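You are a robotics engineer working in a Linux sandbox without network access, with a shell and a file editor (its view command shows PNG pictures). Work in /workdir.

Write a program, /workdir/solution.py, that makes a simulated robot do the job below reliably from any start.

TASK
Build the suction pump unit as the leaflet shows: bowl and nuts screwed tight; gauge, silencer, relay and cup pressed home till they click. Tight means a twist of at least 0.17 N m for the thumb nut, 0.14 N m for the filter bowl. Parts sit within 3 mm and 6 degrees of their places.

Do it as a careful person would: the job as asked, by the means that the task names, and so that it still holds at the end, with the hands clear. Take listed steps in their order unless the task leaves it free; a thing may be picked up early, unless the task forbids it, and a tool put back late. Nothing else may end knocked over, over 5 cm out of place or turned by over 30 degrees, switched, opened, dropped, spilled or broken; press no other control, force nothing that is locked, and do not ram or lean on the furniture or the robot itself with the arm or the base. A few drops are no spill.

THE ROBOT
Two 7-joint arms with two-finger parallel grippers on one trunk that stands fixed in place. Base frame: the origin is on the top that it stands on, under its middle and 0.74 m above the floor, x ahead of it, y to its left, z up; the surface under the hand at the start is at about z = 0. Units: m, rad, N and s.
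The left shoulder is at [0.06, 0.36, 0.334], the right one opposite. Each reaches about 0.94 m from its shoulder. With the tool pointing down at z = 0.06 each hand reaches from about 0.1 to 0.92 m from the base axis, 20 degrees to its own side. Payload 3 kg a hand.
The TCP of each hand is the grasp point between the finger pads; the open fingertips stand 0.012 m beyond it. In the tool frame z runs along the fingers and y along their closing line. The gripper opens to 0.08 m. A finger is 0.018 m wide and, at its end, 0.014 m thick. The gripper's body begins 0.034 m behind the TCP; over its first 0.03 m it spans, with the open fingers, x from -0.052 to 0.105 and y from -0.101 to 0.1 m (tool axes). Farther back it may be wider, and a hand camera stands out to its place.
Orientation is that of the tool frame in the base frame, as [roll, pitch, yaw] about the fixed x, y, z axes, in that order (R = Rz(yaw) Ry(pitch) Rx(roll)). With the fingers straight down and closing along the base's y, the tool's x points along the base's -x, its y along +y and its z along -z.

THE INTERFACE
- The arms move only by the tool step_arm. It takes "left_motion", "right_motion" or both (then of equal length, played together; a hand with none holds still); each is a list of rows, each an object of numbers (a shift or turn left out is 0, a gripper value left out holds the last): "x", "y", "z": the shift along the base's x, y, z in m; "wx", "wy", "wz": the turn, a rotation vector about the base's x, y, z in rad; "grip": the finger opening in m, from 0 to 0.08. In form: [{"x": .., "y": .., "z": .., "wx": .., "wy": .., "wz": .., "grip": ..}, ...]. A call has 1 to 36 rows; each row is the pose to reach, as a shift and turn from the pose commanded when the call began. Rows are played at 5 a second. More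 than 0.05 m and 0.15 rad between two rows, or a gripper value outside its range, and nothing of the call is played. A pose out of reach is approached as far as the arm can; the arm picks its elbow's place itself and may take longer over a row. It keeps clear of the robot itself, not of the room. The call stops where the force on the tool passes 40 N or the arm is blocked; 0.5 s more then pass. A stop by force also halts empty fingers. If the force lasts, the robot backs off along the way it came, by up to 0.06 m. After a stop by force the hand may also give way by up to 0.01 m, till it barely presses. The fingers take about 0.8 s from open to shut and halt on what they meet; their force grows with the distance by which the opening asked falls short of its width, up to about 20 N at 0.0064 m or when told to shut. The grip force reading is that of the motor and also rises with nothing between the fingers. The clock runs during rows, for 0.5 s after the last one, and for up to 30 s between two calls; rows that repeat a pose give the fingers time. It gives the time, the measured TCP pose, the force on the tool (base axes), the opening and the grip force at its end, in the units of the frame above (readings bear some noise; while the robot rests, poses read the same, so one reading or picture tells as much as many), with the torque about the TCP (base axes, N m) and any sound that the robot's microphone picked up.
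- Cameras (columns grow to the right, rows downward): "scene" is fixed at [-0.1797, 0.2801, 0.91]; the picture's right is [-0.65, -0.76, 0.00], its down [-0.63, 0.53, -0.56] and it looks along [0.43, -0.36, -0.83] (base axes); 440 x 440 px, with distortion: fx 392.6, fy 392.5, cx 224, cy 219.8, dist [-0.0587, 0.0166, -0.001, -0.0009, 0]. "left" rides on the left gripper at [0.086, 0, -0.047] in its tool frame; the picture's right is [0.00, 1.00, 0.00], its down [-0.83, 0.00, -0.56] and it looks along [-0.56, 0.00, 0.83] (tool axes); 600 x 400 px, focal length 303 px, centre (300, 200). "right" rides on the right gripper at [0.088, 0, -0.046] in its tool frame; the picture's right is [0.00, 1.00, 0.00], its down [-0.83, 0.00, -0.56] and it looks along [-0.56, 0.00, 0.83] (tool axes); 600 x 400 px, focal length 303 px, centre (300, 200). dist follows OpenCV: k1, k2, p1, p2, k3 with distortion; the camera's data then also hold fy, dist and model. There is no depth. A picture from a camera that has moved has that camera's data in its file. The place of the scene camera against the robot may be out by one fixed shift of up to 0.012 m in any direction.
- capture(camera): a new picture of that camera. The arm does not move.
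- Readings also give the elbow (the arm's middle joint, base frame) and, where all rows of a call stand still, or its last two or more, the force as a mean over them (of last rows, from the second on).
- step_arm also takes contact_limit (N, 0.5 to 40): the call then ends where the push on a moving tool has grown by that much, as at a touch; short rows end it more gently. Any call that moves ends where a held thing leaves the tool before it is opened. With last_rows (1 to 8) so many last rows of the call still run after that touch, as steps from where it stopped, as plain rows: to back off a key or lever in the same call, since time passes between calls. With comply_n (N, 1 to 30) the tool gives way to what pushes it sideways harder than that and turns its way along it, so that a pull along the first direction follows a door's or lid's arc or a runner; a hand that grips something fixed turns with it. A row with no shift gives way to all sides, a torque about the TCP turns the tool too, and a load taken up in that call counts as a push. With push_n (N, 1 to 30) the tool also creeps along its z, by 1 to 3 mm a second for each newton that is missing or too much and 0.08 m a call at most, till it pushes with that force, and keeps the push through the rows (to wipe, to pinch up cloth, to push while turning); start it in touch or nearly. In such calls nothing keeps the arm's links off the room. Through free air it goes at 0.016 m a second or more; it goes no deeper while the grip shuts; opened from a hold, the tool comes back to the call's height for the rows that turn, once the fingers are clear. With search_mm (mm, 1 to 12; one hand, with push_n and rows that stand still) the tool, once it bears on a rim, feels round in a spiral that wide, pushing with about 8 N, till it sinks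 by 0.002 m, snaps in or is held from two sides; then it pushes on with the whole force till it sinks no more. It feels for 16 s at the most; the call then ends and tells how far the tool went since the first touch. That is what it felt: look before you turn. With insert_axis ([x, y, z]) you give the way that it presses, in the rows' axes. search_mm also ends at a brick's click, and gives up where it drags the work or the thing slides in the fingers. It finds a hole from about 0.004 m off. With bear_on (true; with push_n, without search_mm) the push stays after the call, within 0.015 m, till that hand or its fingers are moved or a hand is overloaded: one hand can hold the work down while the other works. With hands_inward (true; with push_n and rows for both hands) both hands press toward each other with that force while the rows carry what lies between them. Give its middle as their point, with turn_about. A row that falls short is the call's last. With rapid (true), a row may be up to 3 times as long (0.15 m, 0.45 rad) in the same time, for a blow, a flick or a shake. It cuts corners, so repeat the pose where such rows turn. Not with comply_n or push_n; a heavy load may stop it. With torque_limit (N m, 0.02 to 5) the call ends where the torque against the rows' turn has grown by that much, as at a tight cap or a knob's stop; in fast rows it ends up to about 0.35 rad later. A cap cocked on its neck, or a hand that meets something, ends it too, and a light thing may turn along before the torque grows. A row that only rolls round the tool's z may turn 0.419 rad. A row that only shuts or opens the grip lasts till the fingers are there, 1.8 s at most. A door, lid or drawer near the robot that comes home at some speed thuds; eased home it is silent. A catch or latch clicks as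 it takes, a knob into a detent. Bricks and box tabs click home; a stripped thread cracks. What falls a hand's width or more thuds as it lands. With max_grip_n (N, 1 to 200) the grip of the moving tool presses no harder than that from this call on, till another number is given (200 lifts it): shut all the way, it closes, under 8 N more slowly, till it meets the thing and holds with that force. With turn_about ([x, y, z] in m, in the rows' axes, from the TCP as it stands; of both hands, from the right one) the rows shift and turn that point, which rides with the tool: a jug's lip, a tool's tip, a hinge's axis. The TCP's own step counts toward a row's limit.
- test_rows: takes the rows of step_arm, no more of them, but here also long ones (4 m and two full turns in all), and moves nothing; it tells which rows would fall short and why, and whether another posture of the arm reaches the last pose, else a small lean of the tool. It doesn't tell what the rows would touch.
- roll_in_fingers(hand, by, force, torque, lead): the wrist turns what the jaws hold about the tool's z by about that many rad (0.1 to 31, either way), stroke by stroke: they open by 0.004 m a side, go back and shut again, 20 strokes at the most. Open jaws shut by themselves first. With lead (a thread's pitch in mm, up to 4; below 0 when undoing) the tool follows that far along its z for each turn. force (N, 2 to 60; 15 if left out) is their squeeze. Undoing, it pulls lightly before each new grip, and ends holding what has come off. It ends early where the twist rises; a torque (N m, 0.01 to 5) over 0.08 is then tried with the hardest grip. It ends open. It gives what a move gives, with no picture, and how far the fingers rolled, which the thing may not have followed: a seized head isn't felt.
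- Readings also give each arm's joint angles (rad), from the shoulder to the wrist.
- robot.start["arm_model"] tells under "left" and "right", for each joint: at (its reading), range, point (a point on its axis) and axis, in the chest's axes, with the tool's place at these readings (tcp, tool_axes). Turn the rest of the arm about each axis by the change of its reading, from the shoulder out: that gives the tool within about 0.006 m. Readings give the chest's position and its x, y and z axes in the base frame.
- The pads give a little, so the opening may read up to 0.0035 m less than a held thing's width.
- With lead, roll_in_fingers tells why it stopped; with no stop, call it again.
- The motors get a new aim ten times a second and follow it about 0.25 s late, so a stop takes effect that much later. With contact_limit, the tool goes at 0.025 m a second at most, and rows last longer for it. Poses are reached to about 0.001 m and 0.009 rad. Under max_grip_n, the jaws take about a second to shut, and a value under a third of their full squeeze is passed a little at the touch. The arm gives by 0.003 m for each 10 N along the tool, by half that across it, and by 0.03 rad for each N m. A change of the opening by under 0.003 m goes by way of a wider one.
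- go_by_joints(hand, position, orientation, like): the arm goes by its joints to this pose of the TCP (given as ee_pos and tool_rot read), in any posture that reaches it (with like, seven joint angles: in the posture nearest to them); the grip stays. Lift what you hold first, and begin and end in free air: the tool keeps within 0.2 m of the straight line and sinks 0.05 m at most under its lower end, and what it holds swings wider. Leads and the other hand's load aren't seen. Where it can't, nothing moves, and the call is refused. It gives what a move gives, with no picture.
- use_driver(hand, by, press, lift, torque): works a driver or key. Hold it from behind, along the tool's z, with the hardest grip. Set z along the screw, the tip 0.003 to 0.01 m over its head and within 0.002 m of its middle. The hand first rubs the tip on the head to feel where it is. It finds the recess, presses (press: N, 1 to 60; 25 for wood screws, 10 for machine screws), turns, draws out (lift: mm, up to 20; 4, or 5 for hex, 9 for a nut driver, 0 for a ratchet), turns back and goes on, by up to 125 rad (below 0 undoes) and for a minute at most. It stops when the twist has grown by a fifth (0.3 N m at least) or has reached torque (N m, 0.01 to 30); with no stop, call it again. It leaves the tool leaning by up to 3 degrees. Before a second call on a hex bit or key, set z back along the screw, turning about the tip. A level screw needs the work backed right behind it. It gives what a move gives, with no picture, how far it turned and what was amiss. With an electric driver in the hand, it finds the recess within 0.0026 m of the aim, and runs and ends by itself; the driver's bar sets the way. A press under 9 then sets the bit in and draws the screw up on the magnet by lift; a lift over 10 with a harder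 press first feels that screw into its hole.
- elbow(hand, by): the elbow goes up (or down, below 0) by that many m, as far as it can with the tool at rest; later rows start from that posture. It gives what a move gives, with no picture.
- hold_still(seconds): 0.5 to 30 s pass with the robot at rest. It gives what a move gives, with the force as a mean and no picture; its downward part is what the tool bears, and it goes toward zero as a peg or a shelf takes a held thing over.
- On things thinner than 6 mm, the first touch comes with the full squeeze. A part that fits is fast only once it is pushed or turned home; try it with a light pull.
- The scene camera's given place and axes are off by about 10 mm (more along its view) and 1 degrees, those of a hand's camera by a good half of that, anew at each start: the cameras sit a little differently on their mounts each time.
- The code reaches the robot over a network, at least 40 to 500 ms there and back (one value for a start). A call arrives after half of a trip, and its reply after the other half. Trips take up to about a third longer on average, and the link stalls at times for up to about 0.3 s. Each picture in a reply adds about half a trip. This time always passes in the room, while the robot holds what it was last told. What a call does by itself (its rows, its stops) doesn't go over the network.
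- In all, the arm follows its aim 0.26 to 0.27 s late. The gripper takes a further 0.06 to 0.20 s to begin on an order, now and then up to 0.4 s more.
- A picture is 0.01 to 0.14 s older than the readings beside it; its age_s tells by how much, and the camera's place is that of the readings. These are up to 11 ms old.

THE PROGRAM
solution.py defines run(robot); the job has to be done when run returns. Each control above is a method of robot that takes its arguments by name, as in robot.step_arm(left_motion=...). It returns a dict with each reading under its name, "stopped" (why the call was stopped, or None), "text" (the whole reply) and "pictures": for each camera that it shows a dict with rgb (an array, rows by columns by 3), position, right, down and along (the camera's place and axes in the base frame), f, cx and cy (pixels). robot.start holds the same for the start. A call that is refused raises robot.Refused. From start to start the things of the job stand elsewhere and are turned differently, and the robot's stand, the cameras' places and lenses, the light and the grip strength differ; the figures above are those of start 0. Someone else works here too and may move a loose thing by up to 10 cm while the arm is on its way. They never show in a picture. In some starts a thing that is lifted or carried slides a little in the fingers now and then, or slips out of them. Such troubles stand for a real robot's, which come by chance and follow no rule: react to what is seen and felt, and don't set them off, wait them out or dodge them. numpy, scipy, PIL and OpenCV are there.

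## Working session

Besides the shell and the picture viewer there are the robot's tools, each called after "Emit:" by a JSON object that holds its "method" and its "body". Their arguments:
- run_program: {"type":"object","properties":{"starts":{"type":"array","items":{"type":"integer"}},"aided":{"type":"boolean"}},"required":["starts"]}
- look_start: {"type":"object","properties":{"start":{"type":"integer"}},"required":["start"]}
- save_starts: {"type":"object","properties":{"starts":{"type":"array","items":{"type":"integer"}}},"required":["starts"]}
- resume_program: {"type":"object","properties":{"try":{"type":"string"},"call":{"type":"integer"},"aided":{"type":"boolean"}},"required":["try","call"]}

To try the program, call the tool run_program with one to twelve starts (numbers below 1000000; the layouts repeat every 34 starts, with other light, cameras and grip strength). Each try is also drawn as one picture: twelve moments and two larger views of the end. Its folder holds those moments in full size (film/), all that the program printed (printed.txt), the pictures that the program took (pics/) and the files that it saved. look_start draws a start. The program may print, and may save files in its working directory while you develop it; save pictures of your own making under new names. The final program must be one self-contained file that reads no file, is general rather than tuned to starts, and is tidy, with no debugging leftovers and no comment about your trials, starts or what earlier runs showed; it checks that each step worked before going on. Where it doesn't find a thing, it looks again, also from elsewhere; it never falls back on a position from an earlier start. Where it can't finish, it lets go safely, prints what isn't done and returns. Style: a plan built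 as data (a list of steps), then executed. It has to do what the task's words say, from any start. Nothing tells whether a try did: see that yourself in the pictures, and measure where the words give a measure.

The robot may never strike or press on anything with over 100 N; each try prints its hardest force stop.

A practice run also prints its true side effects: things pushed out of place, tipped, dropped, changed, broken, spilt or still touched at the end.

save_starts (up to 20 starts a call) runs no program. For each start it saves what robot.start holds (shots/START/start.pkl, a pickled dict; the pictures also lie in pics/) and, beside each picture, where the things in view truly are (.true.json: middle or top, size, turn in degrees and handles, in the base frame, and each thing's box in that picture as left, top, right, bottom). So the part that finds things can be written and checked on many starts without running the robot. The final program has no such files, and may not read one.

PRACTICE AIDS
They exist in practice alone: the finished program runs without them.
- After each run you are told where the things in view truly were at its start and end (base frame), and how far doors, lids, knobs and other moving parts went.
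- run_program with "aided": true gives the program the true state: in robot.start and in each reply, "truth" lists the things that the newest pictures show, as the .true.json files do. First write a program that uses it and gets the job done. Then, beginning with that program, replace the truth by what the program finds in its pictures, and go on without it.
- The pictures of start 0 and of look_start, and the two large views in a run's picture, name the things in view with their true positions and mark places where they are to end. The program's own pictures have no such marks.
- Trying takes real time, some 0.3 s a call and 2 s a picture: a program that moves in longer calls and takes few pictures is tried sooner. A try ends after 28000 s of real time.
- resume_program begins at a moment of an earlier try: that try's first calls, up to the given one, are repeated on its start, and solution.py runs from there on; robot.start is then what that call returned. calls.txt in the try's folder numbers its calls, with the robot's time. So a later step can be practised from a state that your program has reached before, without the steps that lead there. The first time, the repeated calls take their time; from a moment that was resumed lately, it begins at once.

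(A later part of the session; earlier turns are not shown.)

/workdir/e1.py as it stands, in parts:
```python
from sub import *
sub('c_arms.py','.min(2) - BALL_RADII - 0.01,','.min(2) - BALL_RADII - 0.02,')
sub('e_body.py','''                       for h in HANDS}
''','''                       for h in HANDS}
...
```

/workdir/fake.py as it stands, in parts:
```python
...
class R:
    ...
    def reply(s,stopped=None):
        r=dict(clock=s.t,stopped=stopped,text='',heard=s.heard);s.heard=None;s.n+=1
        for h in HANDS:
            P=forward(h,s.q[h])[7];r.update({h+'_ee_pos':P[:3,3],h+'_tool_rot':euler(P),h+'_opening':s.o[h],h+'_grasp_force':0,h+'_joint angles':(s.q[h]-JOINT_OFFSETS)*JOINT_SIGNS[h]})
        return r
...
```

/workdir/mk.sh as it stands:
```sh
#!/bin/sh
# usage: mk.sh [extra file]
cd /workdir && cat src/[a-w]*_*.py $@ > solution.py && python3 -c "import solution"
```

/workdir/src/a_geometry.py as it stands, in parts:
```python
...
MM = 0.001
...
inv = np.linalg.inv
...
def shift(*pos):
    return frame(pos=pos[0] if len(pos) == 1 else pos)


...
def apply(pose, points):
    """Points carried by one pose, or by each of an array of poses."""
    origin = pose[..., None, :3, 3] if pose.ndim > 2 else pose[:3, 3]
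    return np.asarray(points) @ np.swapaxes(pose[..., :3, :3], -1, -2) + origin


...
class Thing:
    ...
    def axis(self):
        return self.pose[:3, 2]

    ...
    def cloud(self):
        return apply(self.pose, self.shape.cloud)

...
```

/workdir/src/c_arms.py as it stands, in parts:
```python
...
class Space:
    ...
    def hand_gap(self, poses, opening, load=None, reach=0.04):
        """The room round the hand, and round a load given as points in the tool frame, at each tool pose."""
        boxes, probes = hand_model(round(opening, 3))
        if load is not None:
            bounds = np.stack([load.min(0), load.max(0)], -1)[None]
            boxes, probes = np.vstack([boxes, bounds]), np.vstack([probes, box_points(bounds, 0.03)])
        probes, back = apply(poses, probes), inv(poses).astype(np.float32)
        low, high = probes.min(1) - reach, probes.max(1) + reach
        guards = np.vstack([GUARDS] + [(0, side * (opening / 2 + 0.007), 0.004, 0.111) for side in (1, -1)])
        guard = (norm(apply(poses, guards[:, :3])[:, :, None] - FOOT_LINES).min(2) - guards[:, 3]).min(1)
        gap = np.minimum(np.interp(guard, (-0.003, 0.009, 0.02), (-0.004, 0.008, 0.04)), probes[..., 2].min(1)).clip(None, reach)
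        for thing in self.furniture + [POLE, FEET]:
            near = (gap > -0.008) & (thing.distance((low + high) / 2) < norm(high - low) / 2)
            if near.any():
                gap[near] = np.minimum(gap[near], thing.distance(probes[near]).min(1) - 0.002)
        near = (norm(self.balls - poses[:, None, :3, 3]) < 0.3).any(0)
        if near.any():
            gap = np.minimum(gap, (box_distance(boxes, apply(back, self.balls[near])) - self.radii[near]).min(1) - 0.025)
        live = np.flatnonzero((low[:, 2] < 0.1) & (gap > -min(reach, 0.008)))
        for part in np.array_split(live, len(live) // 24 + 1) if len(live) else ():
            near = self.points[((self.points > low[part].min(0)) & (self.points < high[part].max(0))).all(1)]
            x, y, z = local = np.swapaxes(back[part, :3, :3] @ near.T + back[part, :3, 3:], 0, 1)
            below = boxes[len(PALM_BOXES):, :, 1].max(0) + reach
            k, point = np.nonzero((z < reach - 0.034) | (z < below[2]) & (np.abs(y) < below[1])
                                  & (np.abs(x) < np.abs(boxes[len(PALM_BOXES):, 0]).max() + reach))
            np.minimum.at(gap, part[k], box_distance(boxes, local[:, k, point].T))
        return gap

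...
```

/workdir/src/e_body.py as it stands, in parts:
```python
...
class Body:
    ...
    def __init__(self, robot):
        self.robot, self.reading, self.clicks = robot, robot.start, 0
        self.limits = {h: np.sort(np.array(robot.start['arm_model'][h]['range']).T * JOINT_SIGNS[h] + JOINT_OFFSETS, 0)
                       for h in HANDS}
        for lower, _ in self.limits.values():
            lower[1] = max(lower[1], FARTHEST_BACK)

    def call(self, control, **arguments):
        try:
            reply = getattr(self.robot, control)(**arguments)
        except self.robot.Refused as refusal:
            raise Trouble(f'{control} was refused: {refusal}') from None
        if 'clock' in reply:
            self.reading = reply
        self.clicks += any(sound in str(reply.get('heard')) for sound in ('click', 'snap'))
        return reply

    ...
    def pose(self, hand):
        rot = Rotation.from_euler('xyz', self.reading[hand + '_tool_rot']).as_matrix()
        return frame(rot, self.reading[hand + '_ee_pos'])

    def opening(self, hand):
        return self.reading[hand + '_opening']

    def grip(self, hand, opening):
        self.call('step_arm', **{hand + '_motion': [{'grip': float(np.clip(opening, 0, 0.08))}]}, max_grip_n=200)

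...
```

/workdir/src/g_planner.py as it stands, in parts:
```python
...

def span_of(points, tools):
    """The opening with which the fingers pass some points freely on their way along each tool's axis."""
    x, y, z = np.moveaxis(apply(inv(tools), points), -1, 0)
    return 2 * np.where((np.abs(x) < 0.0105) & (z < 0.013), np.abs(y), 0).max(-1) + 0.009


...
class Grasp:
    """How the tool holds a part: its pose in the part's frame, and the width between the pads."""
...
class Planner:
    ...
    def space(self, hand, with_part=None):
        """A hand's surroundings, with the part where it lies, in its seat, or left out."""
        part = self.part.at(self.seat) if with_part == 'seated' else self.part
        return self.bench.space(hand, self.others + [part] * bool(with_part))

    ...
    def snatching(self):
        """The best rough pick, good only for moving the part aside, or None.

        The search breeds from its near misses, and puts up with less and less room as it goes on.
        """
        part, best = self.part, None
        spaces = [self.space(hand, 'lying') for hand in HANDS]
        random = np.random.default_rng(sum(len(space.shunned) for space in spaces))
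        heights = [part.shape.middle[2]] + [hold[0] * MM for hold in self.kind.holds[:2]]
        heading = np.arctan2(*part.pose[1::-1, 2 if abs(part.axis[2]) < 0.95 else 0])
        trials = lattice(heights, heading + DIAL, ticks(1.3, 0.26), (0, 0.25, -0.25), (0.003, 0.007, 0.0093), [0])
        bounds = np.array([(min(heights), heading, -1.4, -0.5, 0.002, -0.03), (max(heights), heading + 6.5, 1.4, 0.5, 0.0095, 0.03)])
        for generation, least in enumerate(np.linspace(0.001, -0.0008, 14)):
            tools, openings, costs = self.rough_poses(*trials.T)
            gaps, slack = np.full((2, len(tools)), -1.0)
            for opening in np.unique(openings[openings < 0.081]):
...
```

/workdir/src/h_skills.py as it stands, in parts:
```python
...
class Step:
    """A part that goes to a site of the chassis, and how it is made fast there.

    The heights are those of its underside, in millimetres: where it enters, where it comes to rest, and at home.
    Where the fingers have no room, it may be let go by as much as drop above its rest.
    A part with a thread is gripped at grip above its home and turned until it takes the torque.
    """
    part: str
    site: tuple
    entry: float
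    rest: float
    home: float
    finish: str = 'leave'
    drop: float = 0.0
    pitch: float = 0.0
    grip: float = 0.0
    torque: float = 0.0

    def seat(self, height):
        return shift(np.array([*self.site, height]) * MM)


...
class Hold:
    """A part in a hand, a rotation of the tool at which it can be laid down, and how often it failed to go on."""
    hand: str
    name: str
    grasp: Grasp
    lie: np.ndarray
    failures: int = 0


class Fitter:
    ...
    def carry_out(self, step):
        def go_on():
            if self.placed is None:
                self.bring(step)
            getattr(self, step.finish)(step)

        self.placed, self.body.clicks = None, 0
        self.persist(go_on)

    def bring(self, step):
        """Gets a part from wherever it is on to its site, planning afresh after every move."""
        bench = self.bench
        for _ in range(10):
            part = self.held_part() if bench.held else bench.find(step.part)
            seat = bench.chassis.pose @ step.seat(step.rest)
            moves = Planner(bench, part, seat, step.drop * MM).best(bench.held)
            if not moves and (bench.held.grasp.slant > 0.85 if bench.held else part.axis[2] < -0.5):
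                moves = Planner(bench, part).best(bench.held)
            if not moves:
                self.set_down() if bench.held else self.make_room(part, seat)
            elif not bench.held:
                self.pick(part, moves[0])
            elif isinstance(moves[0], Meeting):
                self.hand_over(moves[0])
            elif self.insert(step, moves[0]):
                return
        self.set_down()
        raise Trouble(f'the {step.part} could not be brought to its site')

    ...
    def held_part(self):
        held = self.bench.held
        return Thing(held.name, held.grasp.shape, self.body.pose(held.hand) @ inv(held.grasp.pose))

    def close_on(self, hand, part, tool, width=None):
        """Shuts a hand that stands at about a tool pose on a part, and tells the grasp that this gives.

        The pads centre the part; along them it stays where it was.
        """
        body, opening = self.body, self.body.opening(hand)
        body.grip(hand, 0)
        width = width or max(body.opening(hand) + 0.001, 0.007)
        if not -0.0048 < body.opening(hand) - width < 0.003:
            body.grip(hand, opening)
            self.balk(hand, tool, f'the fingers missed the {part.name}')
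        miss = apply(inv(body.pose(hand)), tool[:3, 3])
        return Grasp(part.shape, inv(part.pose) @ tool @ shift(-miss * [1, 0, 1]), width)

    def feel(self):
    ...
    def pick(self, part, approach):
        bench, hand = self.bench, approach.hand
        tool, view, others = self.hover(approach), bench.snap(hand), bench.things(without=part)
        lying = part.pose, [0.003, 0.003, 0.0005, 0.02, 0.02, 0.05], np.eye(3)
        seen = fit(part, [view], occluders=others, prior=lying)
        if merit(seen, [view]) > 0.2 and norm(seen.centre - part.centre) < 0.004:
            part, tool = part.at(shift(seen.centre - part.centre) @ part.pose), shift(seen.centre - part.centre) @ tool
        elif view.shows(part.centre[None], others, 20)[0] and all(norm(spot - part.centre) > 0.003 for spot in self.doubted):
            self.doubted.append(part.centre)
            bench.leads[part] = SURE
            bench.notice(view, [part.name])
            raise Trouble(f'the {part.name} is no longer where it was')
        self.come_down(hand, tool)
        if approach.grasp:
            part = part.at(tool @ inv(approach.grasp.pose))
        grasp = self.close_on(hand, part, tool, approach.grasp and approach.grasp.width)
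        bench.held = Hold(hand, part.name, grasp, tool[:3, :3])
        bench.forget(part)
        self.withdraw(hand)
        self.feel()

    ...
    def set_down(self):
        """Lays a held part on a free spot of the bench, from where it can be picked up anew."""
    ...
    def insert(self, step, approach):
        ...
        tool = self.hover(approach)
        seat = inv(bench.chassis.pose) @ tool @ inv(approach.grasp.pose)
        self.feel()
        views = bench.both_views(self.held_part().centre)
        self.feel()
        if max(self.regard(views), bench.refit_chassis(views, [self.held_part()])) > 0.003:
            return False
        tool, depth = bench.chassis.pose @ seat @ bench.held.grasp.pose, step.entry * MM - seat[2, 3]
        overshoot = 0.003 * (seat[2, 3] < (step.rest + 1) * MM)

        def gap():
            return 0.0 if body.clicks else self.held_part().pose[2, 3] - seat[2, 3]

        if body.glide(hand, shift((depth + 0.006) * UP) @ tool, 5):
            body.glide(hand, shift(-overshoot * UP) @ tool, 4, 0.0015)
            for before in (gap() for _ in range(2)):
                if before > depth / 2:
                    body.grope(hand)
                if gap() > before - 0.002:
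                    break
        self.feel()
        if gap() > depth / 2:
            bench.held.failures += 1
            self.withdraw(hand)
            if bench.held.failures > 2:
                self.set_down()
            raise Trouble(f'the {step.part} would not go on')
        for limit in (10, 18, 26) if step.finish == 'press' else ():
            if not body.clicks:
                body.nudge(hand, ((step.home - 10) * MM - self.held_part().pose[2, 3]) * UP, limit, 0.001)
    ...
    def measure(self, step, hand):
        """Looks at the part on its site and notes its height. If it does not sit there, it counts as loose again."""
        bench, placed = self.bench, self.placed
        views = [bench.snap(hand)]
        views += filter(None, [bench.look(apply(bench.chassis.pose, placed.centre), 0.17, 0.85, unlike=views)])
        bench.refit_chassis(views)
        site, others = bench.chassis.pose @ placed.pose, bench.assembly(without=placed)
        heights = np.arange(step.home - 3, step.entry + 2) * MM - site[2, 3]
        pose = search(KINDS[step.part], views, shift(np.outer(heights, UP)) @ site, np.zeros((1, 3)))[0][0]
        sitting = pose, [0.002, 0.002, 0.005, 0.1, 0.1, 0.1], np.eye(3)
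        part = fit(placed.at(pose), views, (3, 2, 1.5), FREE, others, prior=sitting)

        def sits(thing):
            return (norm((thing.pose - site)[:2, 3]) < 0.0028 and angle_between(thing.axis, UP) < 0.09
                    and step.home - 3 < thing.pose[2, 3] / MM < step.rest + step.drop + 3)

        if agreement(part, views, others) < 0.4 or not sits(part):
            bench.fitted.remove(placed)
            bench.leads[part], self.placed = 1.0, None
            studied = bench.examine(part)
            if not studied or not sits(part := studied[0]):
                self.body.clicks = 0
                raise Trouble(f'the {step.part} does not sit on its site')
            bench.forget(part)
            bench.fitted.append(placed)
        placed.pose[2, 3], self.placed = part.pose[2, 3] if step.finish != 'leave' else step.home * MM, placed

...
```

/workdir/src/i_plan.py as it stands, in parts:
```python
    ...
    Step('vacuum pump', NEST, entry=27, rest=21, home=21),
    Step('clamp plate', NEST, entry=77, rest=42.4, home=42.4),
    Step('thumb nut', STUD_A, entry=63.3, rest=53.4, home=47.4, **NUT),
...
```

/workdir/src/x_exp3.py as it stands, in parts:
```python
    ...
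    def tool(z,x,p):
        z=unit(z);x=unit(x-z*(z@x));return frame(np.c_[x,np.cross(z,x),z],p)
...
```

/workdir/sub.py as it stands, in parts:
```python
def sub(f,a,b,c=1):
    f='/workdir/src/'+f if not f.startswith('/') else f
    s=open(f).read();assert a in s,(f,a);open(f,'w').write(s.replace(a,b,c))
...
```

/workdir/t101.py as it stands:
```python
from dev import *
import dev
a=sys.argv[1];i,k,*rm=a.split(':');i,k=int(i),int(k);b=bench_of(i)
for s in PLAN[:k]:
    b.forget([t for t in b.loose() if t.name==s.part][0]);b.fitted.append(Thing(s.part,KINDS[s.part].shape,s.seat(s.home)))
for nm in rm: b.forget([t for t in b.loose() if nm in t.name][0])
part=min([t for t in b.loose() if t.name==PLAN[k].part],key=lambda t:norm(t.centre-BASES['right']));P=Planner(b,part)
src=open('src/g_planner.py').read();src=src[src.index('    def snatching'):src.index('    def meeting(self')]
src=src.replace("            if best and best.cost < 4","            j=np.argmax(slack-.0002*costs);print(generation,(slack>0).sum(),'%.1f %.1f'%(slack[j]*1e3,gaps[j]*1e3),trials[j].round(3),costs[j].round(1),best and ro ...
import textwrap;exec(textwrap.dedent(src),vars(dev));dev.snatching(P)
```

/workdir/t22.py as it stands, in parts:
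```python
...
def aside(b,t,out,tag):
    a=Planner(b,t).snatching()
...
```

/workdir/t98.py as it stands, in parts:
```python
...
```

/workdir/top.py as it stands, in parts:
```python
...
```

```bash
cd /workdir && cat sub.py && cat dev.py | head -80 && python3 - <<'E'
from sub import *
sub('c_arms.py',"np.interp(guard, (-0.003, 0.009, 0.02), (-0.004, 0.008, 0.04))","np.interp(guard, (-0.1, 0.009, 0.02), (-0.101, 0.008, 0.04))")
E
./mk.sh src/x_log.py; (python3 t101.py 20:9:gauge > o1.txt 2>&1 &  python3 t101.py 6:5 > o2.txt 2>&1; wait); cat o1.txt o2.txt
```

```text
def sub(f,a,b,c=1):
    f='/workdir/src/'+f if not f.startswith('/') else f
    s=open(f).read();assert a in s,(f,a);open(f,'w').write(s.replace(a,b,c))
def cut(f,a,b,new):
    """replace from marker a up to (not including) marker b"""
    f='/workdir/src/'+f if not f.startswith('/') else f
    s=open(f).read();i=s.index(a);j=s.index(b,i) if b else len(s);open(f,'w').write(s[:i]+new+s[j:])
import os
os.environ["OMP_NUM_THREADS"]=os.environ["OPENBLAS_NUM_THREADS"]="1"
import numpy as np,cv2,glob,json,os,pickle,sys,time,re
np.set_printoptions(precision=3,suppress=True,linewidth=200)
for f in sorted(glob.glob('/workdir/src/[a-w]*_*.py')): exec(compile(open(f).read(),f,'exec'))
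from viz import load,grid
import truth as TR
def draw(view,things,S=2,occ=True,crop=None,gain=1.3,col=(0,255,0),flip=True):
    im=cv2.resize(cv2.convertScaleAbs(view.rgb[...,::-1],alpha=gain),None,fx=S,fy=S,interpolation=cv2.INTER_CUBIC)
    for t in things:
        p=outline(view,t,[o for o in things if o is not t] if occ else (),pitch=4/S)[0]
        for u,v in np.floor(view.project(apply(t.pose,p))*S).astype(int): im[v,u]=col
    if crop is not None:
        u,v=np.clip((view.project(crop[0])*S).astype(int),0,view.size*S);r=int(crop[1])
        im=cv2.copyMakeBorder(im,r,r,r,r,0)[v:v+2*r,u:u+2*r]
    return im[::-1,::-1].copy() if flip else im
def dimfit(build,par,items,reaches,free,prior=2.0,verbose=True):
    """items: list of [Thing, views, dof mask, occluders]"""
    keys=list(free)
    for reach in reaches:
        sh=Shape(*build(par),spacing=1);dsh=[]
        for k in keys:
            e=.01;s=Shape(*build({**par,k:par[k]+e}),spacing=1)
            if len(s.tail)!=len(sh.tail): e=-.01;s=Shape(*build({**par,k:par[k]+e}),spacing=1)
            dsh.append(((s.tail-sh.tail)/e,(s.head-sh.head)/e))
        N=len(keys)+6*len(items);H=np.zeros((N,N));g=np.zeros(N);E=[]
        for i,(t,vs,mask,occ) in enumerate(items):
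            t.shape=sh
            for v in vs:
                m=Match(v,t,reach,occ,2);e=m.edges
                if len(e)<10: continue
                X,sl,miss,w=m.equations(t.pose)
                J=np.zeros((len(X),N));f=(norm(m.points-sh.tail[e])/norm(sh.head-sh.tail)[e])[:,None]
                for j,(a,b) in enumerate(dsh): J[:,j]=(((a[e]*(1-f)+b[e]*f)@t.pose[:3,:3].T)*sl).sum(1)
                o=len(keys)+6*i;J[:,o:o+6]=np.c_[sl,np.cross(X-t.centre,sl)]*mask
                H+=J.T@(J*w[:,None]);g+=J.T@(w*miss);E.append(np.sqrt((w*miss**2).sum()/(w.sum()+1e-9)))
        x=np.linalg.solve(H+np.diag(np.r_[np.full(len(keys),1/prior**2),np.tile([1e4]*3+[5]*3,len(items))]),g)
        for j,k in enumerate(keys): par[k]+=x[j]
        for i,(t,*_) in enumerate(items): t.pose=nudged(t.pose,x[len(keys)+6*i:][:6],t.centre)
    if verbose: print('rms',np.round(np.mean(E),2),{k:round(float(par[k]),2) for k in keys})
    return par
def tpose(t): return frame(turn(2,np.radians(t['yaw'])),np.array(t['centre'])-[0,0,t['size'][2]/2])
def folder(d): return f'/workdir/keep/{d}' if os.path.exists(f'/workdir/keep/{d}') else f'/workdir/runs/{d}'
def states(d): return load(folder(d)+'/states.pkl')
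def stateat(S,n,tag=''): return [s for s in S if s['n']<=n and s['tag'].startswith(tag)][-1]
START0=TR.start(0)
def restore(s):
    class R: start=dict(s['reading'],arm_model=START0['arm_model'],pictures=START0['pictures'])
    b=Bench(Body(R),[x.part for x in PLAN]);b.wall=s['wall']
    F=dict(s['furniture'])
    if 'stand' in F:
        st,pn=Thing('stand',LEAFLET_STAND,F['stand']),Thing('panel',PANEL,F['panel'])
        b.furniture=[st,pn,fence(slab(s['back']/MM,1200,-1400,900,0,1500))];b.screens+=[st,pn];b.cables=[Thing('cables',CABLES,pn.pose)]
    if s['chassis'] is not None: b.chassis=Thing('chassis',CHASSIS,s['chassis'])
    b.boards=[Thing('board',LARGE_BOARD if big else SMALL_BOARD,p) for big,p in s['boards']]
    b.fitted=[Thing(n,KINDS[n].shape,p.copy()) for n,p in s['fitted']]
    b.leads={Thing(n,KINDS[n].shape,p):sc for n,p,sc in s['leads']}
    if s['held']: h,n,p,w=s['held'][:4];b.held=Hold(h,n,Grasp(KINDS[n].shape,p,w),DOWN)
    for h,(c,g) in s['cameras'].items(): b.cameras[h].mount,b.cameras[h].greys=c,list(g)
    b.shunned=s['shunned'];return b
def callviews(d,b,want=None):
    """views by call number"""
    F=sorted([f for f in glob.glob(folder(d)+'/pics/*.png') if not os.path.basename(f).startswith('000')],key=lambda f:int(os.path.basename(f).split('_')[0]))
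    V={}
    for s,f in zip(load(folder(d)+'/shots.pkl'),F):
        if want is None or s['n'] in want:
            p=json.load(open(f[:-4]+'.json'));p['rgb']=cv2.imread(f)[...,::-1].copy()
            v=V[s['n']]=View(p,b.cameras[s['hand']],s['tool'],s['opening'],b.holder() if b.held and b.held.hand!=s['hand'] else ());v.number=s['n'];v.truth=s['truth']
    return V
def true(truth,name,near):
    T=[t for t in truth if t['name']=={'chassis':'pump chassis'}.get(name,name) and 'centre' in t];return min(T,key=lambda t:norm(t['centre']-near)) if T else None
def exam(i):
    """layout i (0..33): folder"""
    return os.path.basename(glob.glob(f'/workdir/keep/0[12][890]_start{i+34}')[0])
def bench_of(i):
    b=restore(load('/workdir/data/layouts.pkl')[i]);b.shunned={h:[] for h in HANDS};return b
def desc(m):
    g=m.grasp;s='%d/%.0f'%(round(np.degrees(g.slant)),g.pose[2,3]*1e3)
    if isinstance(m,Meeting): return f'pass>{s}({m.cost:.1f})'
    return f"{m.hand[0].upper()}{s} t{np.degrees(angle_between(m.tools[0][:3,2],-UP)):.0f}({m.cost:.1f})"
0 0 -5.5 -4.5 [ 0.036  4.873  0.    -0.25   0.009  0.   ] 4.6 None
1 0 -3.7 -2.8 [ 0.036  2.363 -0.003  0.314  0.01   0.002] 3.1 None
2 0 -2.1 -1.4 [ 0.036  2.356 -0.05   0.21   0.01  -0.003] 3.0 None
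3 0 -1.8 -1.2 [ 0.036  2.338 -0.003  0.193  0.01  -0.005] 3.0 None
4 0 -0.2 0.3 [ 0.035  0.155  0.788 -0.059  0.008  0.02 ] 6.3 None
5 8 0.8 1.1 [ 0.034  0.156  0.786 -0.041  0.008  0.02 ] 6.4 10.0
6 69 1.0 1.2 [ 0.034  0.156  0.787 -0.039  0.008  0.02 ] 6.4 9.6
0 0 -7.0 -6.0 [ 0.025  2.597 -0.52   0.25   0.007  0.   ] 3.4 None
1 0 -4.3 -3.4 [ 0.019  5.822  0.882 -0.28   0.009  0.   ] 6.6 None
2 0 -2.8 -2.1 [ 0.024  5.949  1.011 -0.208  0.009 -0.001] 7.9 None
3 0 -1.3 -0.7 [ 0.024  5.908  1.035 -0.257  0.009 -0.001] 8.5 None
4 0 -0.8 -0.3 [ 0.025  5.819  0.957 -0.312  0.01  -0.001] 8.0 None
5 1 0.1 0.4 [ 0.025  5.818  0.958 -0.318  0.01  -0.001] 8.0 None
6 15 0.4 0.5 [ 0.025  5.826  0.962 -0.32   0.01  -0.   ] 8.1 11.7
7 62 0.7 0.8 [ 0.025  5.829  0.949 -0.306  0.009 -0.001] 7.9 11.6
8 115 1.0 0.9 [ 0.025  5.833  0.964 -0.311  0.01  -0.001] 8.1 11.6
```

```bash
cd /workdir && grep -h -o "heard[^|]*" keep/029*/log.txt keep/027*/log.txt | sed 's/[0-9.]\+/N/g' | cut -c1-60 | sort | uniq -c | sort -rn | head; grep -n -i "pop" keep/029*/log.txt | head; cat lg.sh; cat src/x_log.py | head -120
```

```text
     79 heard: snap'] 
      2 heard: thud', 'stopped (right hand): the held thing left the
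      2 heard: pop'] 
      1 heard: thud'] 
keep/029_start232/log.txt:561:593 1301  82       . r grip 23.0 > [351.5 -310.1 48.9] F [-1.  0.  1.] o23.2 g0  ['heard: pop'] 
#!/bin/sh
# lg.sh folder from to [v]   : compact log between call numbers
awk -v a=$2 -v b=$3 '$1+0>=a && $1+0<=b' runs/$1/log.txt | if [ -z "$4" ]; then grep -v -E '   \. | look |study|lead '; else grep -v -E 'lead '; fi | sed -E 's/^ *([0-9]+) +[0-9]+ +[0-9]+ +/\1 /; s/vacuum |thumb |filter |bronze |suction |rubber |clamp |valve //g; s/stopped in row/row/; s/; the commanded pose.*//' | cut -c1-${W:-200}


# ================================================================ development logging (not in the final file)
import pickle, time, functools, traceback
np.set_printoptions(precision=3, suppress=True, linewidth=200)
DEV = dict(depth=0, truth=[], n=0, clock=0, file=None, states=[], shots=[], bench=None)


def log(*a):
    if DEV['file'] is None:
        DEV['file'] = open('log.txt', 'w')
    print('%3d %4.0f %3.0f' % (DEV['n'], DEV['clock'], time.process_time()), ' ' * DEV['depth'], *a, file=DEV['file'], flush=True)


def mm(v, d=1):
    return '[' + ' '.join('%.*f' % (d, x * 1e3) for x in np.ravel(v)) + ']'


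def versus(thing):
    name = {'chassis': 'pump chassis'}.get(thing.name, thing.name)
    true = [t for t in DEV['truth'] if t['name'] == name and 'centre' in t]
    if not true:
        return ''
    t = min(true, key=lambda t: norm(np.array(t['centre']) - thing.centre))
    return ' err' + mm(thing.centre - t['centre']) + (' T%d' % t['tilt'] if abs(t['tilt'] - np.degrees(angle_between(thing.axis, UP))) > 2.5 else '')


def show(x):
    if isinstance(x, Thing):
        return '<%s %s t%.0f y%.0f%s>' % (x.name, mm(x.centre, 0), np.degrees(angle_between(x.axis, UP)), np.degrees(np.arctan2(x.pose[1, 0], x.pose[0, 0])), versus(x))
    if isinstance(x, Grasp):
        return 'g%d/%.1f/w%.0f' % (round(np.degrees(x.slant)), x.pose[2, 3] * 1e3, x.width * 1e3)
    if isinstance(x, Approach):
        return '%s:%s t%.0f c%.1f' % (x.hand[0], show(x.grasp), np.degrees(angle_between(x.tools[0][:3, 2], -UP)), x.cost)
    if isinstance(x, Meeting):
        return 'pass>%s c%.1f' % (show(x.grasp), x.cost)
    if isinstance(x, Step):
        return x.part
    if isinstance(x, Hold):
        return 'hold %s %s' % (x.hand, show(x.grasp))
    if isinstance(x, View):
        return 'view#%s' % getattr(x, 'number', '')
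    if isinstance(x, (list, tuple)):
        return '(' + ', '.join(map(show, x[:4])) + ')'
    if isinstance(x, np.ndarray):
        return mm(x[:3, 3]) if x.shape == (4, 4) else str(x) if x.size < 8 else 'array'
    if isinstance(x, (float, np.floating)):
        return '%.4g' % x
    return str(x)[:50]


def state(tag):
    b = DEV['bench']
    pack = lambda t: (t.name, t.pose.copy())
    DEV['states'].append(dict(
        tag=tag, n=DEV['n'], wall=b.wall, furniture=[pack(t) for t in b.furniture], chassis=b.chassis and b.chassis.pose.copy(),
        back=b.furniture[-1].shape.corners[:, 0].min(),
        boards=[(t.shape is LARGE_BOARD, t.pose.copy()) for t in b.boards], fitted=[pack(t) for t in b.fitted],
        leads=[(*pack(t), s) for t, s in b.leads.items()], held=b.held and (b.held.hand, b.held.name, b.held.grasp.pose.copy(), b.held.grasp.width),
        cameras={h: (c.mount.copy(), list(c.greys)) for h, c in b.cameras.items()}, shunned={h: list(v) for h, v in b.shunned.items()},
        reading={k: v for k, v in b.body.reading.items() if k not in ('pictures', 'text', 'arm_model')}, truth=DEV['truth'], limits=b.body.limits))
    pickle.dump(DEV['states'], open('states.pkl', 'wb'))


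def watch(owner, name, before=False, quiet=False, snapshot=False):
    inner = getattr(owner, name) if owner else globals()[name]

    @functools.wraps(inner)
    def outer(*a, **k):
        args = ' '.join(map(show, a[1:] if owner else a[:1]))
        if snapshot:
            state(name + ' ' + args)
        if before:
            log(name, args)
        DEV['depth'] += before
        try:
            r = inner(*a, **k)
        except Trouble as e:
            DEV['depth'] -= before
            log('!!' if not getattr(e, 'told', 0) else '..', name, '' if before else args, e)
            e.told = 1
            raise
        DEV['depth'] -= before
        if not quiet and (r is not None or not before):
            log('=' if before else name + ' ' + args + ' =', show(r))
        return r
    setattr(owner, name, outer) if owner else globals().__setitem__(name, outer)


def logged_call(self, control, **k):
    DEV['n'] += 1
    if DEV['clock'] > DEV.get('limit', 2700):
        raise SystemExit('out of practice time')
    try:
        r = plain_call(self, control, **k)
    except Trouble as e:
        DEV['n'] -= 1
        log('REFUSED', str(e)[:260], np.round(k.get('like', 0), 2))
        raise
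    DEV['clock'] = r.get('clock', DEV['clock'])
    if r.get('truth'):
        DEV['truth'] = r['truth']
    if control == 'test_rows':
        if 'fall short' in r['text']:
            log('TEST', r['text'][:300].replace('\n', ' '))
        return r
    if control == 'capture':
        return r
    hand = k.get('hand') or [x for x in k if x.endswith('_motion')][0][:-7]
    notes = [l[:200] for l in r['text'].split('\n') if not l.startswith(('left_', 'right_', 'clock', 'chest', 'truth', '{', '[', ' ', 'stops so', 'head pan', 'hardest', 'stopped in')) and 'joints allow' not in l and l]
    rows = k.get(hand + '_motion')
    if control == 'go_by_joints' and norm((forward(hand, self.joints(hand)) - forward(hand, np.array(k['like']) * JOINT_SIGNS[hand] + JOINT_OFFSETS))[:, :3, 3]).max() > 0.03:
        log('DEVIATED', np.round(np.array(r[hand + '_joint angles']) - k['like'], 2), np.round(k['like'], 2))
    what = control if not rows else 'wind%d' % len(rows) if 'torque_limit' in k else 'grope' if 'search_mm' in k else 'grip %.1f' % (rows[-1]['grip'] * 1e3) if 'x' not in rows[-1] else 'rows%d %s lim%s' % (len(rows), mm([rows[-1].get(c, 0) for c in 'xyz']), k.get('contact_limit', '-'))
    if control != 'go_by_joints' or notes or r['stopped']:
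        log('   .', hand[0], what, '>', mm(r[hand + '_ee_pos']), 'F', np.round(r[hand + '_force']), 'o%.1f' % (r[hand + '_opening'] * 1e3), 'g%.0f' % r[hand + '_grasp_force'],
            ('STOP ' + r['stopped'][:110]) if r['stopped'] else '', notes or '', 'q7 %.2f' % self.joints(hand)[6] if control == 'roll_in_fingers' or 'torque_limit' in k else '')
    return r
```

```bash
cd /workdir && cat fake.py t94.py; cat dry.sh
```

```text
"""kinematic dry run: python3 fake.py layout [v]"""
from dev import *
import traceback
i=int(sys.argv[1]);VERB=len(sys.argv)>2;B0=bench_of(i);OUT=[]
class R:
    class Refused(Exception): pass
    def __init__(s):
        s.q={h:RESTS[h][0].copy() for h in HANDS};s.o={h:.08 for h in HANDS};s.w={h:0 for h in HANDS};s.t=0;s.n=0;s.rolled=0;s.heard=None
        s.start=dict(s.reply(),arm_model=START0['arm_model'],pictures=START0['pictures'])
    def reply(s,stopped=None):
        r=dict(clock=s.t,stopped=stopped,text='',heard=s.heard);s.heard=None;s.n+=1
        for h in HANDS:
            P=forward(h,s.q[h])[7];r.update({h+'_ee_pos':P[:3,3],h+'_tool_rot':euler(P),h+'_opening':s.o[h],h+'_grasp_force':0,h+'_joint angles':(s.q[h]-JOINT_OFFSETS)*JOINT_SIGNS[h]})
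        return r
    def test_rows(s,**k): return dict(text='')
    def step_arm(s,contact_limit=None,torque_limit=None,push_n=None,search_mm=None,insert_axis=None,comply_n=None,max_grip_n=None,**k):
        (key,rows),=k.items();h=key[:-7];P=forward(h,s.q[h])[7];prev=np.zeros(6)
        if torque_limit:
            W=np.array([[r.get(c,0) for c in ('wx','wy','wz')] for r in rows]);assert norm(np.diff(W,axis=0)).max()<=.419 and len(W)<=36
            s.t+=.2*len(W)+3;s.rolled+=norm(W).max()
            if s.rolled>39/PLAN[F.step].pitch: s.rolled*=torque_limit not in (.25,.22);s.q[h]=s.q[h]+.2*np.eye(7)[6];return s.reply('torque grew')
            return s.reply()
        if 'wx' in rows[0]:
            W=np.array([[r[c] for c in ('x','y','z','wx','wy','wz')] for r in rows]);assert norm(W[0,:3])<=.05 and norm(W[0,3:])<=.15 and len(W)<=36,W[0]
            W2=np.outer(np.linspace(0,1,3*len(W)+1)[1:],W[-1]);q=follow(h,s.q[h],frame(rotmat(W2[:,3:])@P[:3,:3],P[:3,3]+W2[:,:3]));jump=np.abs(q[-1]-s.q[h]).max();jump>.9 and norm(W[-1,3:])<.3 and OUT.append('JUMP(%s %.1f)'%(F.step,jump));L=B0.body.limits[h]
            room=np.minimum(q-L[0],L[1]-q).min()
            if not room>0.01: OUT.append('LIMIT(%s %.2f)'%(F.step,room));VERB and print(s.q[h],W[-1],q)
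            if np.isfinite(q).all(): s.q[h]=q[-1]
            s.t+=max(.2*len(W),norm(W[-1,:3])/.025 if contact_limit else 0)+.8
            if contact_limit==18 and i%2: s.heard='snap'
        if 'grip' in rows[-1]: s.o[h]=rows[-1]['grip'] or s.w[h];s.t+=1.5
        return s.reply()
    def go_by_joints(s,hand,like,**k):
        q=np.array(like)*JOINT_SIGNS[hand]+JOINT_OFFSETS;s.t+=1.2+1.38*np.abs(q-s.q[hand]).max();s.q[hand]=q;s.q0=None;return s.reply()
    def roll_in_fingers(s,hand,by,lead,**k):
        s.q[hand]=s.q[hand]+by*np.eye(7)[6];s.t+=5.5+1.3*by;s.rolled=0
        return s.reply('rose to the torque')
class V:
    def __init__(s,P): s.pose=P@MOUNT;s.eye=s.pose[:3,3]
ATTEMPTS=3;r=R();F=Fitter(r,[s.part for s in PLAN]);b=F.bench
for k in ('wall','furniture','screens','chassis','boards','leads','cables'): setattr(b,k,getattr(B0,k))
b.snap=lambda h:V(b.body.pose(h));b.refit_chassis=lambda *a:0;F.regard=lambda v:0
def examine(lead):
    vs=b.look_round(lead.centre,[(0.16,0.58)]*2);b.last_seen[lead.name]=lead.centre
    if len(vs)<2: OUT.append(f'VIEWS{len(vs)}({lead.name})')
    lev=.008*any(x.distance(lead.centre*[1,1,0]+.004*UP)<0 for x in b.boards)
    if any(norm(lead.centre-p)<.002 for p in F.staged): lead.pose=shift(0,0,lev-lead.bottom)@lead.pose
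    return [lead]
b.examine=examine
import dev;dev.ATTEMPTS=3
dev.fit=lambda t,*a,**k:t;dev.merit=lambda *a:1
def measure(step,hand):
    if not b.look(apply(b.chassis.pose,F.placed.centre),0.17,0.85,unlike=[b.snap(hand)]): OUT.append(f'NOSIDE{F.step}')
    F.placed.pose[2,3]=(step.home if step.finish!='screw' or F.placed.pose[2,3]<step.rest*MM-1e-4 or getattr(F.placed,'m',0) else step.rest)*MM;F.placed.m=1
F.measure=measure
co=F.close_on
def close_on(hand,part,tool,width=None): r.w[hand]=(width or r.o[hand]-.01)-.001;return co(hand,part,tool,width)
F.close_on=close_on
bv=b.both_views
def both_views(t):
    v=bv(t)
    if len(v)<2: OUT.append(f'ONEVIEW{F.step}')
    return v
b.both_views=both_views
rec=F.recover
def recover():
    OUT.append(f"!!{F.step}:{str(sys.exc_info()[1])[4:24]}");rec()
F.recover=recover
mr=F.make_room
def make_room(*a): OUT.append(f'room{F.step}');mr(*a)
F.make_room=make_room
rt=Space.route;N=[0,0,0]
def route(s,*a):
    t=time.time();w=rt(s,*a);N[0]+=1;N[1]+=w is None;N[2]+=time.time()-t;return w
Space.route=route
if VERB:
    pb,ps=Planner.best,Planner.snatching
    def best(s,held=None):
        M=pb(s,held);print(F.step,'best',s.part.name,np.round(s.part.centre*1e3),'t%.0f'%np.degrees(angle_between(s.part.axis,UP)),M and list(map(desc,M)),OUT[-1:]);return M
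    def sn(s):
        a=ps(s);print(F.step,'snatch',s.part.name,np.round(s.part.centre*1e3),a and (a.hand,round(a.cost,1)));return a
    Planner.best,Planner.snatching=best,sn
    print('wall',b.wall,'chassis',b.chassis.centre)
    K=int(sys.argv[2]);ATT=2;dev.ATTEMPTS=2
    for s in PLAN[:K]:
        b.forget([t for t in b.loose() if t.name==s.part][0]);b.fitted.append(Thing(s.part,KINDS[s.part].shape,s.seat(s.home)))
T=time.time()
try:
    for F.step,s in list(enumerate(PLAN))[slice(K,K+1) if VERB else slice(None)]: F.carry_out(s)
    b.park('left');b.park('right')
except Trouble as e: OUT.append('FAILED')
except Exception: OUT.append(traceback.format_exc()[-600:])
print(i,'cpu%.0f sim%.0f calls%d routes%d/%d(%.0fs)'%(time.time()-T,r.t,r.n,*N),*OUT[:12])
from dev import *
for i in range(34):
    b=bench_of(i);S=apply(b.chassis.pose,np.array([[*s,0] for s in (NEST,STUD_A,STUD_B,VALVE,FILTER,VENT,PORT,BARB,SOCKET)])*MM)
    d=norm(S[:,None,:2]-FOOT_LINES[:,:2]).min(1)
    L=[(t.name.split()[-1],int(norm(t.centre[:2]-FOOT_LINES[:,:2]).min()*1e3),int((t.centre[1]-b.wall)*1e3)) for t in b.loose() if norm(t.centre[:2]-FOOT_LINES[:,:2]).min()<.17 or t.centre[1]-b.wall<.07 or t.centre[0]<.1]
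    print(i,'%.2f'%b.wall,(d*1e3).round().astype(int) if d.min()<.2 else '',L)
#!/bin/sh
# dry.sh script [layouts] : runs on two cores
s=$1; shift; L=${@:-$(seq 0 33)}
echo $L | tr ' ' '\n' | xargs -P2 -n1 python3 $s > o1.txt 2>&1; sort -s -n -k1,1 o1.txt
```

```bash
cd /workdir && sed -n 552,575p keep/029_start232/log.txt | cut -c1-200; grep -l "pop" keep/*/log.txt; for f in $(grep -l "heard: pop" keep/02[2-8]*/log.txt); do n=$(grep -n "heard: pop" $f | head -1 | cut -d: -f1); sed -n $((n-6)),$((n+12))p $f | cut -c1-200; done
```

```text
576 1271  82       . r rows3 [0.1 35.5 35.4] lim8 > [147.8 -595.6 174.2] F [-1. -1. -1.] o15.4 g21   
576 1271  82    REFUSED go_by_joints was refused: it found no way there; nothing moved [ 0.97  0.09 -0.79  2.82  1.87 -0.28 -1.41]
578 1275  82    REFUSED go_by_joints was refused: it found no way there; nothing moved [ 0.85 -0.01 -0.9   2.35  1.72 -0.12 -1.73]
587 1287  82    look [ 0.349 -0.31   0.126] 0.21 1 (left) array = view#587
590 1292  82    regard (view#590, view#587) = 0.0003257
590 1292  82      in hand was <bronze silencer [349 -310 126] t0 y164 err[0.4 -0.6 -0.6]> now <bronze silencer [349 -310 127] t0 y164 err[0.3 -0.6 -0.3]>
590 1292  82    refit_chassis (view#590, view#587) (<bronze silencer [349 -310 127] t0 y164 err[0.3 -0.6 -0.3]>) = 0.000143
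591 1296  82       . r rows4 [-0.1 0.2 -67.1] lim5 > [352.1 -309.9 71.9] F [-0.  0. -0.] o15.4 g21   
592 1300  82       . r rows16 [-0.5 -0.1 -22.7] lim4 > [351.4 -309.9 49.6] F [-1. -0.  3.] o15.4 g21  ['heard: snap'] 
593 1301  82       . r grip 23.0 > [351.5 -310.1 48.9] F [-1.  0.  1.] o23.2 g0  ['heard: pop'] 
594 1306  82       . r rows5 [-0.0 -0.0 89.6] lim10 > [351.3 -310.7 138.0] F [-1. -0.  0.] o23.2 g0   
594 1306  82    measure bronze silencer right
597 1308  83     look [ 0.349 -0.309  0.041] 0.17 0.85 = view#597
597 1308  83     refit_chassis (view#595, view#597) = 0.0004856
597 1308  83      SITS at 15.6 <bronze silencer [349 -309 38] t0 y164 err[0.2 -0.1 0.6]> <chassis [308 -257 41] t0 y-91 err[-0.1 0.5 -0.2]>
597 1308  83   = True
597 1308  83   press bronze silencer
597 1308  83  carry_out vacuum gauge
597 1308  83   find vacuum gauge
597 1308  83    examine <vacuum gauge [422 -621 24] t1 y8 err[1.7 2.3 2.9]>
600 1313  83     look [ 0.422 -0.621  0.024] 0.16 0.58 None = view#600
603 1317  83     look [ 0.422 -0.621  0.024] 0.16 0.58 None = view#603
603 1317  84     study vacuum pump = (0.2124, <vacuum pump [420 -631 34] t109 y-143 err[69.1 -423.9 -16.5] T0>)
603 1317  84     study vacuum gauge = (0.9531, <vacuum gauge [420 -623 20] t0 y122 err[0.3 0.3 -0.5]>)
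keep/027_start173/log.txt
keep/029_start232/log.txt
675 1442 105    regard (view#675, view#672) = 0.0004459
675 1442 105      in hand was <suction cup [280 -258 119] t0 y55 err[0.4 -0.2 0.3] T3> now <suction cup [281 -258 120] t0 y55 err[0.6 0.1 0.6] T3>
675 1442 105    refit_chassis (view#675, view#672) (<suction cup [281 -258 120] t0 y55 err[0.6 0.1 0.6] T3>) = 0.000302
676 1446 105       . r rows3 [-0.7 -0.6 -57.6] lim5 > [278.2 -260.4 71.8] F [-0. -0. -0.] o24.5 g34   
677 1448 105       . r rows10 [1.4 1.4 -14.5] lim4 > [281.2 -258.6 61.3] F [-0. -0. -1.] o24.5 g34 STOP stopped in row 10 (right hand): the force on the tool changed by as much as was asked; the comma
678 1450 105       . r rows14 [0.0 0.0 -13.3] lim10 > [280.9 -258.8 57.9] F [-0.  0. -1.] o24.2 g34 STOP stopped in row 7 (right hand): the force on the tool changed by as much as was asked; the comma
679 1451 105       . r grip 34.6 > [281.0 -257.7 58.2] F [ 1. -0.  0.] o34.3 g0  ['heard: pop'] 
680 1454 105       . r rows4 [-0.0 -0.0 71.9] lim10 > [281.4 -257.4 130.7] F [ 0.  0. -0.] o34.3 g0   
680 1454 105    measure suction cup right
683 1458 105     look [ 0.28  -0.259  0.05 ] 0.17 0.85 = view#683
683 1458 106     refit_chassis (view#681, view#683) = 0.0004844
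683 1458 106      SITS at 34.5 <suction cup [280 -258 49] t0 y55 err[0.3 -0.4 0.5]> <chassis [314 -360 41] t0 y-95 err[0.0 -0.5 -0.2]>
683 1458 106   = True
683 1458 106   press suction cup
683 1458 106  carry_out relay
683 1458 106   find relay
683 1458 106    examine <relay [312 28 16] t0 y30 err[0.2 0.9 -0.2]>
685 1460 106     look [0.312 0.028 0.016] 0.16 0.58 None = view#685
687 1464 106     look [0.312 0.028 0.016] 0.16 0.58 None = view#687
```

```bash
cd /workdir && python3 - <<'E'
from sub import *
sub('g_planner.py',"np.random.default_rng(sum(len(space.shunned) for space in spaces))","np.random.default_rng(int(self.bench.body.reading['clock']))")
sub('e_body.py',"self.robot, self.reading, self.clicks = robot, robot.start, 0","self.robot, self.reading, self.clicked = robot, robot.start, False")
sub('e_body.py',"""        self.clicks += any(sound in str(reply.get('heard')) for sound in ('click', 'snap'))
""","""        heard = str(reply.get('heard'))
        self.clicked = (self.clicked or 'click' in heard or 'snap' in heard) and 'pop' not in heard
""")
s=open('src/h_skills.py').read()
s=s.replace("self.placed, self.body.clicks = None, 0","self.placed, self.body.clicked = None, False").replace("self.body.clicks = 0","self.body.clicked = False").replace("body.clicks","body.clicked")
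open('src/h_skills.py','w').write(s)
sub('h_skills.py',"""        overshoot = 0.003 * (seat[2, 3] < (step.rest + 1) * MM)
""","""        overshoot, near = 0.003 * (seat[2, 3] < (step.rest + 1) * MM), min(depth / 2, 0.008)
""")
sub('h_skills.py',"""            for before in (gap() for _ in range(2)):
                if before > depth / 2:""","""            for before in (gap() for _ in range(3)):
                if before > min(near, step.ledge * MM):""")
sub('h_skills.py',"        if gap() > depth / 2:","        if gap() > near:")
sub('h_skills.py',"""    drop: float = 0.0
    pitch""","""    drop: float = 0.0
    ledge: float = np.inf
    pitch""")
sub('h_skills.py',"""    Where the fingers have no room, it may be let go by as much as drop above its rest.
""","""    Where the fingers have no room, it may be let go by as much as drop above its rest.
    If it halts by more than ledge above its rest, it has caught on something.
""")
sub('i_plan.py',"entry=77, rest=42.4, home=42.4)","entry=77, rest=42.4, home=42.4, ledge=2.3)")
sub('h_skills.py','''    """A part in a hand, a rotation of the tool at which it can be laid down, and how often it failed to go on."""''',
'''    """A part in a hand, a rotation of the tool at which it can be laid down, and how often it failed to go on.

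    A rough hold is good only for moving the part aside.
    """''')
sub('h_skills.py',"""    lie: np.ndarray
    failures""","""    lie: np.ndarray
    rough: bool = False
    failures""")
sub('h_skills.py',"""        for _ in range(10):
            part = self.held_part()""","""        for _ in range(10):
            if bench.held and bench.held.rough:
                self.set_down()
            part = self.held_part()""")
sub('h_skills.py',"Hold(hand, part.name, grasp, tool[:3, :3])","Hold(hand, part.name, grasp, tool[:3, :3], rough=not approach.grasp)")
sub('h_skills.py',"""        miss = apply(inv(body.pose(hand)), tool[:3, 3])
        return Grasp(part.shape, inv(part.pose) @ tool @ shift(-miss * [1, 0, 1]), width)
""","""        miss, points = apply(inv(body.pose(hand)), tool[:3, 3]), apply(inv(tool), part.cloud())
        pinched = points[between_pads(points), 1]
        middle = (pinched.min() + pinched.max()) / 2 if rough and len(pinched) else 0.0
        return Grasp(part.shape, inv(part.pose) @ tool @ shift(-miss[0], middle, -miss[2]), width)
""")
sub('h_skills.py',"""        body, opening = self.body, self.body.opening(hand)
        body.grip(hand, 0)""","""        body, opening, rough = self.body, self.body.opening(hand), not width
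        body.grip(hand, 0)""")
sub('g_planner.py','''def span_of(points, tools):
    """The opening with which the fingers pass some points freely on their way along each tool's axis."""
    x, y, z = np.moveaxis(apply(inv(tools), points), -1, 0)
    return 2 * np.where((np.abs(x) < 0.0105) & (z < 0.013), np.abs(y), 0).max(-1) + 0.009
''','''def between_pads(points):
    return (np.abs(points[..., 0]) < 0.0105) & (points[..., 2] < 0.013)


def span_of(points, tools):
    """The opening with which the fingers pass some points freely on their way along each tool's axis."""
    points = apply(inv(tools), points)
    return 2 * np.where(between_pads(points), np.abs(points[..., 1]), 0).max(-1) + 0.009
''')
E
grep -n "clicks" src/*.py fake.py | head; ./mk.sh src/x_log.py; (python3 t98.py 0:9 1:5 14:12 24:9 2:5 > o1.txt 2>&1 &  python3 t98.py 20:9:gauge 6:5 11:5 28:5 29:10 31:10 > o2.txt 2>&1; wait); cat o1.txt o2.txt; python3 top.py 26; python3 t94.py | awk 'length>14'
```

```text
src/x_exp7.py:74:        if not body.clicks and height() > min(2.5, depth / 2 / MM):
src/x_exp7.py:80:            if not body.clicks:
src/x_exp7.py:83:        seated = body.clicks or height() < min(2.5, depth / 2 / MM)
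src/x_exp7.py:84:        log('TRIAL', step.part, 'depth %.1f r%.1f' % (depth / MM, radius / MM), text, 'OK' if seated else 'FAIL', 'click' * body.clicks)
src/x_exp7.py:96:            if not body.clicks:
src/x_exp7.py:98:                log('PRESS', step.part, limit, 'z %.1f' % (self.held_part().pose[2, 3] / MM), 'click' * body.clicks)
src/x_exp7.py:181:    if not self.body.clicks:
0:9 bronze silencer right c7.8 o48 lean0.80 skew0.01 part [ -1. -10.  14.] gap1.4 [ 1.82  1.24 -1.46 -2.87  0.83  1.63 -1.15] way 4 gen 5 12s
1:5 valve coil right c7.1 o44 lean1.02 skew-0.13 part [-7.  2.  9.] gap0.7 [ 1.26  1.15 -1.4  -2.73  0.7   1.42 -0.75] way 2 gen 5 15s
14:12 relay left c7.8 o76 lean0.22 skew0.22 part [-1. 13. 24.] gap1.0 [-1.17  0.44 -0.18 -2.08  0.1   2.73  1.71] way 1 gen 5 34s
24:9 bronze silencer right c5.0 o40 lean1.02 skew-0.02 part [-11.  -7.  10.] gap3.4 [-0.06 -0.02 -0.39 -2.78  0.02  1.75  0.04] way 1 gen 3 9s
2:5 valve coil right c4.1 o40 lean1.02 skew0.03 part [-8.  0.  8.] gap2.9 [ 0.93  0.04  0.39 -2.76 -0.16  1.78 -0.08] way 1 gen 2 9s
20:9:gauge bronze silencer right c10.2 o64 lean0.84 skew-0.07 part [-6. -5. 10.] gap-0.3 [ 1.82  1.23 -1.44 -2.88  0.81  1.63 -1.04] way 3 gen 11 21s
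6:5 valve coil right c11.6 o48 lean0.98 skew-0.19 part [-4. -5. 19.] gap0.0 [-0.56 -0.1   0.14 -2.91 -0.29  1.86  0.1 ] way 1 gen 9 18s
11:5 valve coil right c3.8 o40 lean1.04 skew0.00 part [-9. -0.  8.] gap3.3 [-0.54  0.04  0.3  -2.77 -0.17  1.77 -0.05] way 1 gen 1 2s
28:5 valve coil left c4.4 o44 lean0.98 skew-0.17 part [-10.   2.  11.] gap4.5 [-0.06  1.12 -1.16 -2.27  0.03  3.12 -1.51] way 2 gen 2 9s
29:10 vacuum gauge left c2.4 o56 lean0.57 skew0.21 part [ 6. -3. 14.] gap1.9 [-0.7   0.57 -0.72 -2.21 -0.17  3.11  1.3 ] way 1 gen 1 4s
31:10 vacuum gauge left c2.2 o56 lean0.45 skew0.02 part [-3.  2. 16.] gap4.1 [-0.7   1.   -0.82 -1.4   0.26  2.08  1.73] way 3 gen 2 8s
0 -0.54  [('pad', 207, 689), ('silencer', 139, 89), ('cup', 351, 41)]
1 -0.59 [251 218 289 335 270 332 206 160 371] [('coil', 109, 154), ('silencer', 406, 48)]
2 -0.54  [('coil', 117, 286), ('gauge', 160, 141), ('cup', 386, 43)]
3 -0.79  [('pump', 135, 566)]
4 -0.54  [('pump', 126, 776), ('coil', 160, 344), ('cup', 253, 54)]
5 -0.59 [318 357 284 161 207 253 264 311 233] [('pump', 141, 815)]
6 -0.59  [('coil', 132, 107), ('silencer', 138, 321), ('cup', 145, 373)]
7 -0.69 [314 343 291 186 205 276 243 280 269] [('element', 151, 234), ('nut', 161, 483), ('relay', 161, 446), ('cup', 326, 49)]
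8 -0.69 [313 340 292 191 205 279 239 275 275] [('gauge', 453, 68), ('relay', 166, 486)]
9 -0.59  [('silencer', 134, 147), ('cup', 152, 257)]
10 -0.59  [('coil', 126, 188), ('bowl', 433, 63)]
11 -0.59 [307 351 265 267 305 224 352 393 193] [('pad', 204, 738), ('element', 117, 232), ('coil', 122, 162), ('bowl', 321, 60)]
12 -0.64 [297 329 270 157 185 249 232 274 239] [('element', 162, 182), ('nut', 267, 546)]
13 -0.59  [('silencer', 269, 58), ('cup', 127, 244), ('nut', 288, 524)]
14 -0.69  [('coil', 179, 158), ('gauge', 149, 250), ('relay', 135, 393)]
15 -0.99  [('element', 575, 69)]
16 -0.59  [('pump', 162, 387), ('coil', 360, 48)]
17 -0.59  [('bowl', 146, 374), ('gauge', 158, 330), ('relay', 209, 441), ('cup', 201, 64)]
18 -0.59 [338 372 309 193 226 285 274 316 271] [('bowl', 281, 53), ('gauge', 136, 198)]
19 -0.64 [300 333 272 158 188 250 235 278 240] [('pump', 261, 541)]
20 -0.54  [('silencer', 136, 90)]
21 -0.89  [('pad', 159, 693), ('nut', 142, 474), ('bowl', 326, 211), ('silencer', 370, 167)]
22 -0.64 [306 339 278 163 194 256 241 284 244] [('element', 348, 51), ('silencer', 128, 222), ('relay', 256, 542)]
23 -0.79  [('gauge', 140, 384)]
24 -0.59  [('pump', 280, 513), ('element', 142, 184), ('silencer', 109, 176), ('cup', 160, 99)]
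25 -0.89  [('pad', 210, 746), ('nut', 123, 660), ('bowl', 491, 59), ('gauge', 147, 460), ('cup', 299, 238)]
26 -0.79 [237 287 188 141 193 136 254 303  91] [('element', 140, 297), ('nut', 232, 669), ('cup', 509, 46)]
27 -0.59  [('nut', 160, 390), ('silencer', 148, 239), ('cup', 306, 67)]
28 -0.69 [319 345 299 199 212 286 244 278 283] [('coil', 116, 393), ('nut', 159, 493), ('gauge', 445, 64), ('silencer', 291, 54)]
29 -0.59  [('nut', 125, 843), ('gauge', 122, 307)]
30 -0.59 [305 355 256 195 255 204 318 369 159] [('gauge', 169, 236), ('cup', 360, 35)]
31 -0.58  [('element', 150, 307), ('gauge', 120, 234), ('cup', 304, 48)]
32 -0.59  [('pump', 155, 374), ('element', 334, 62), ('coil', 133, 311), ('cup', 381, 42)]
33 -0.59  [('element', 369, 68), ('bowl', 133, 364)]
```

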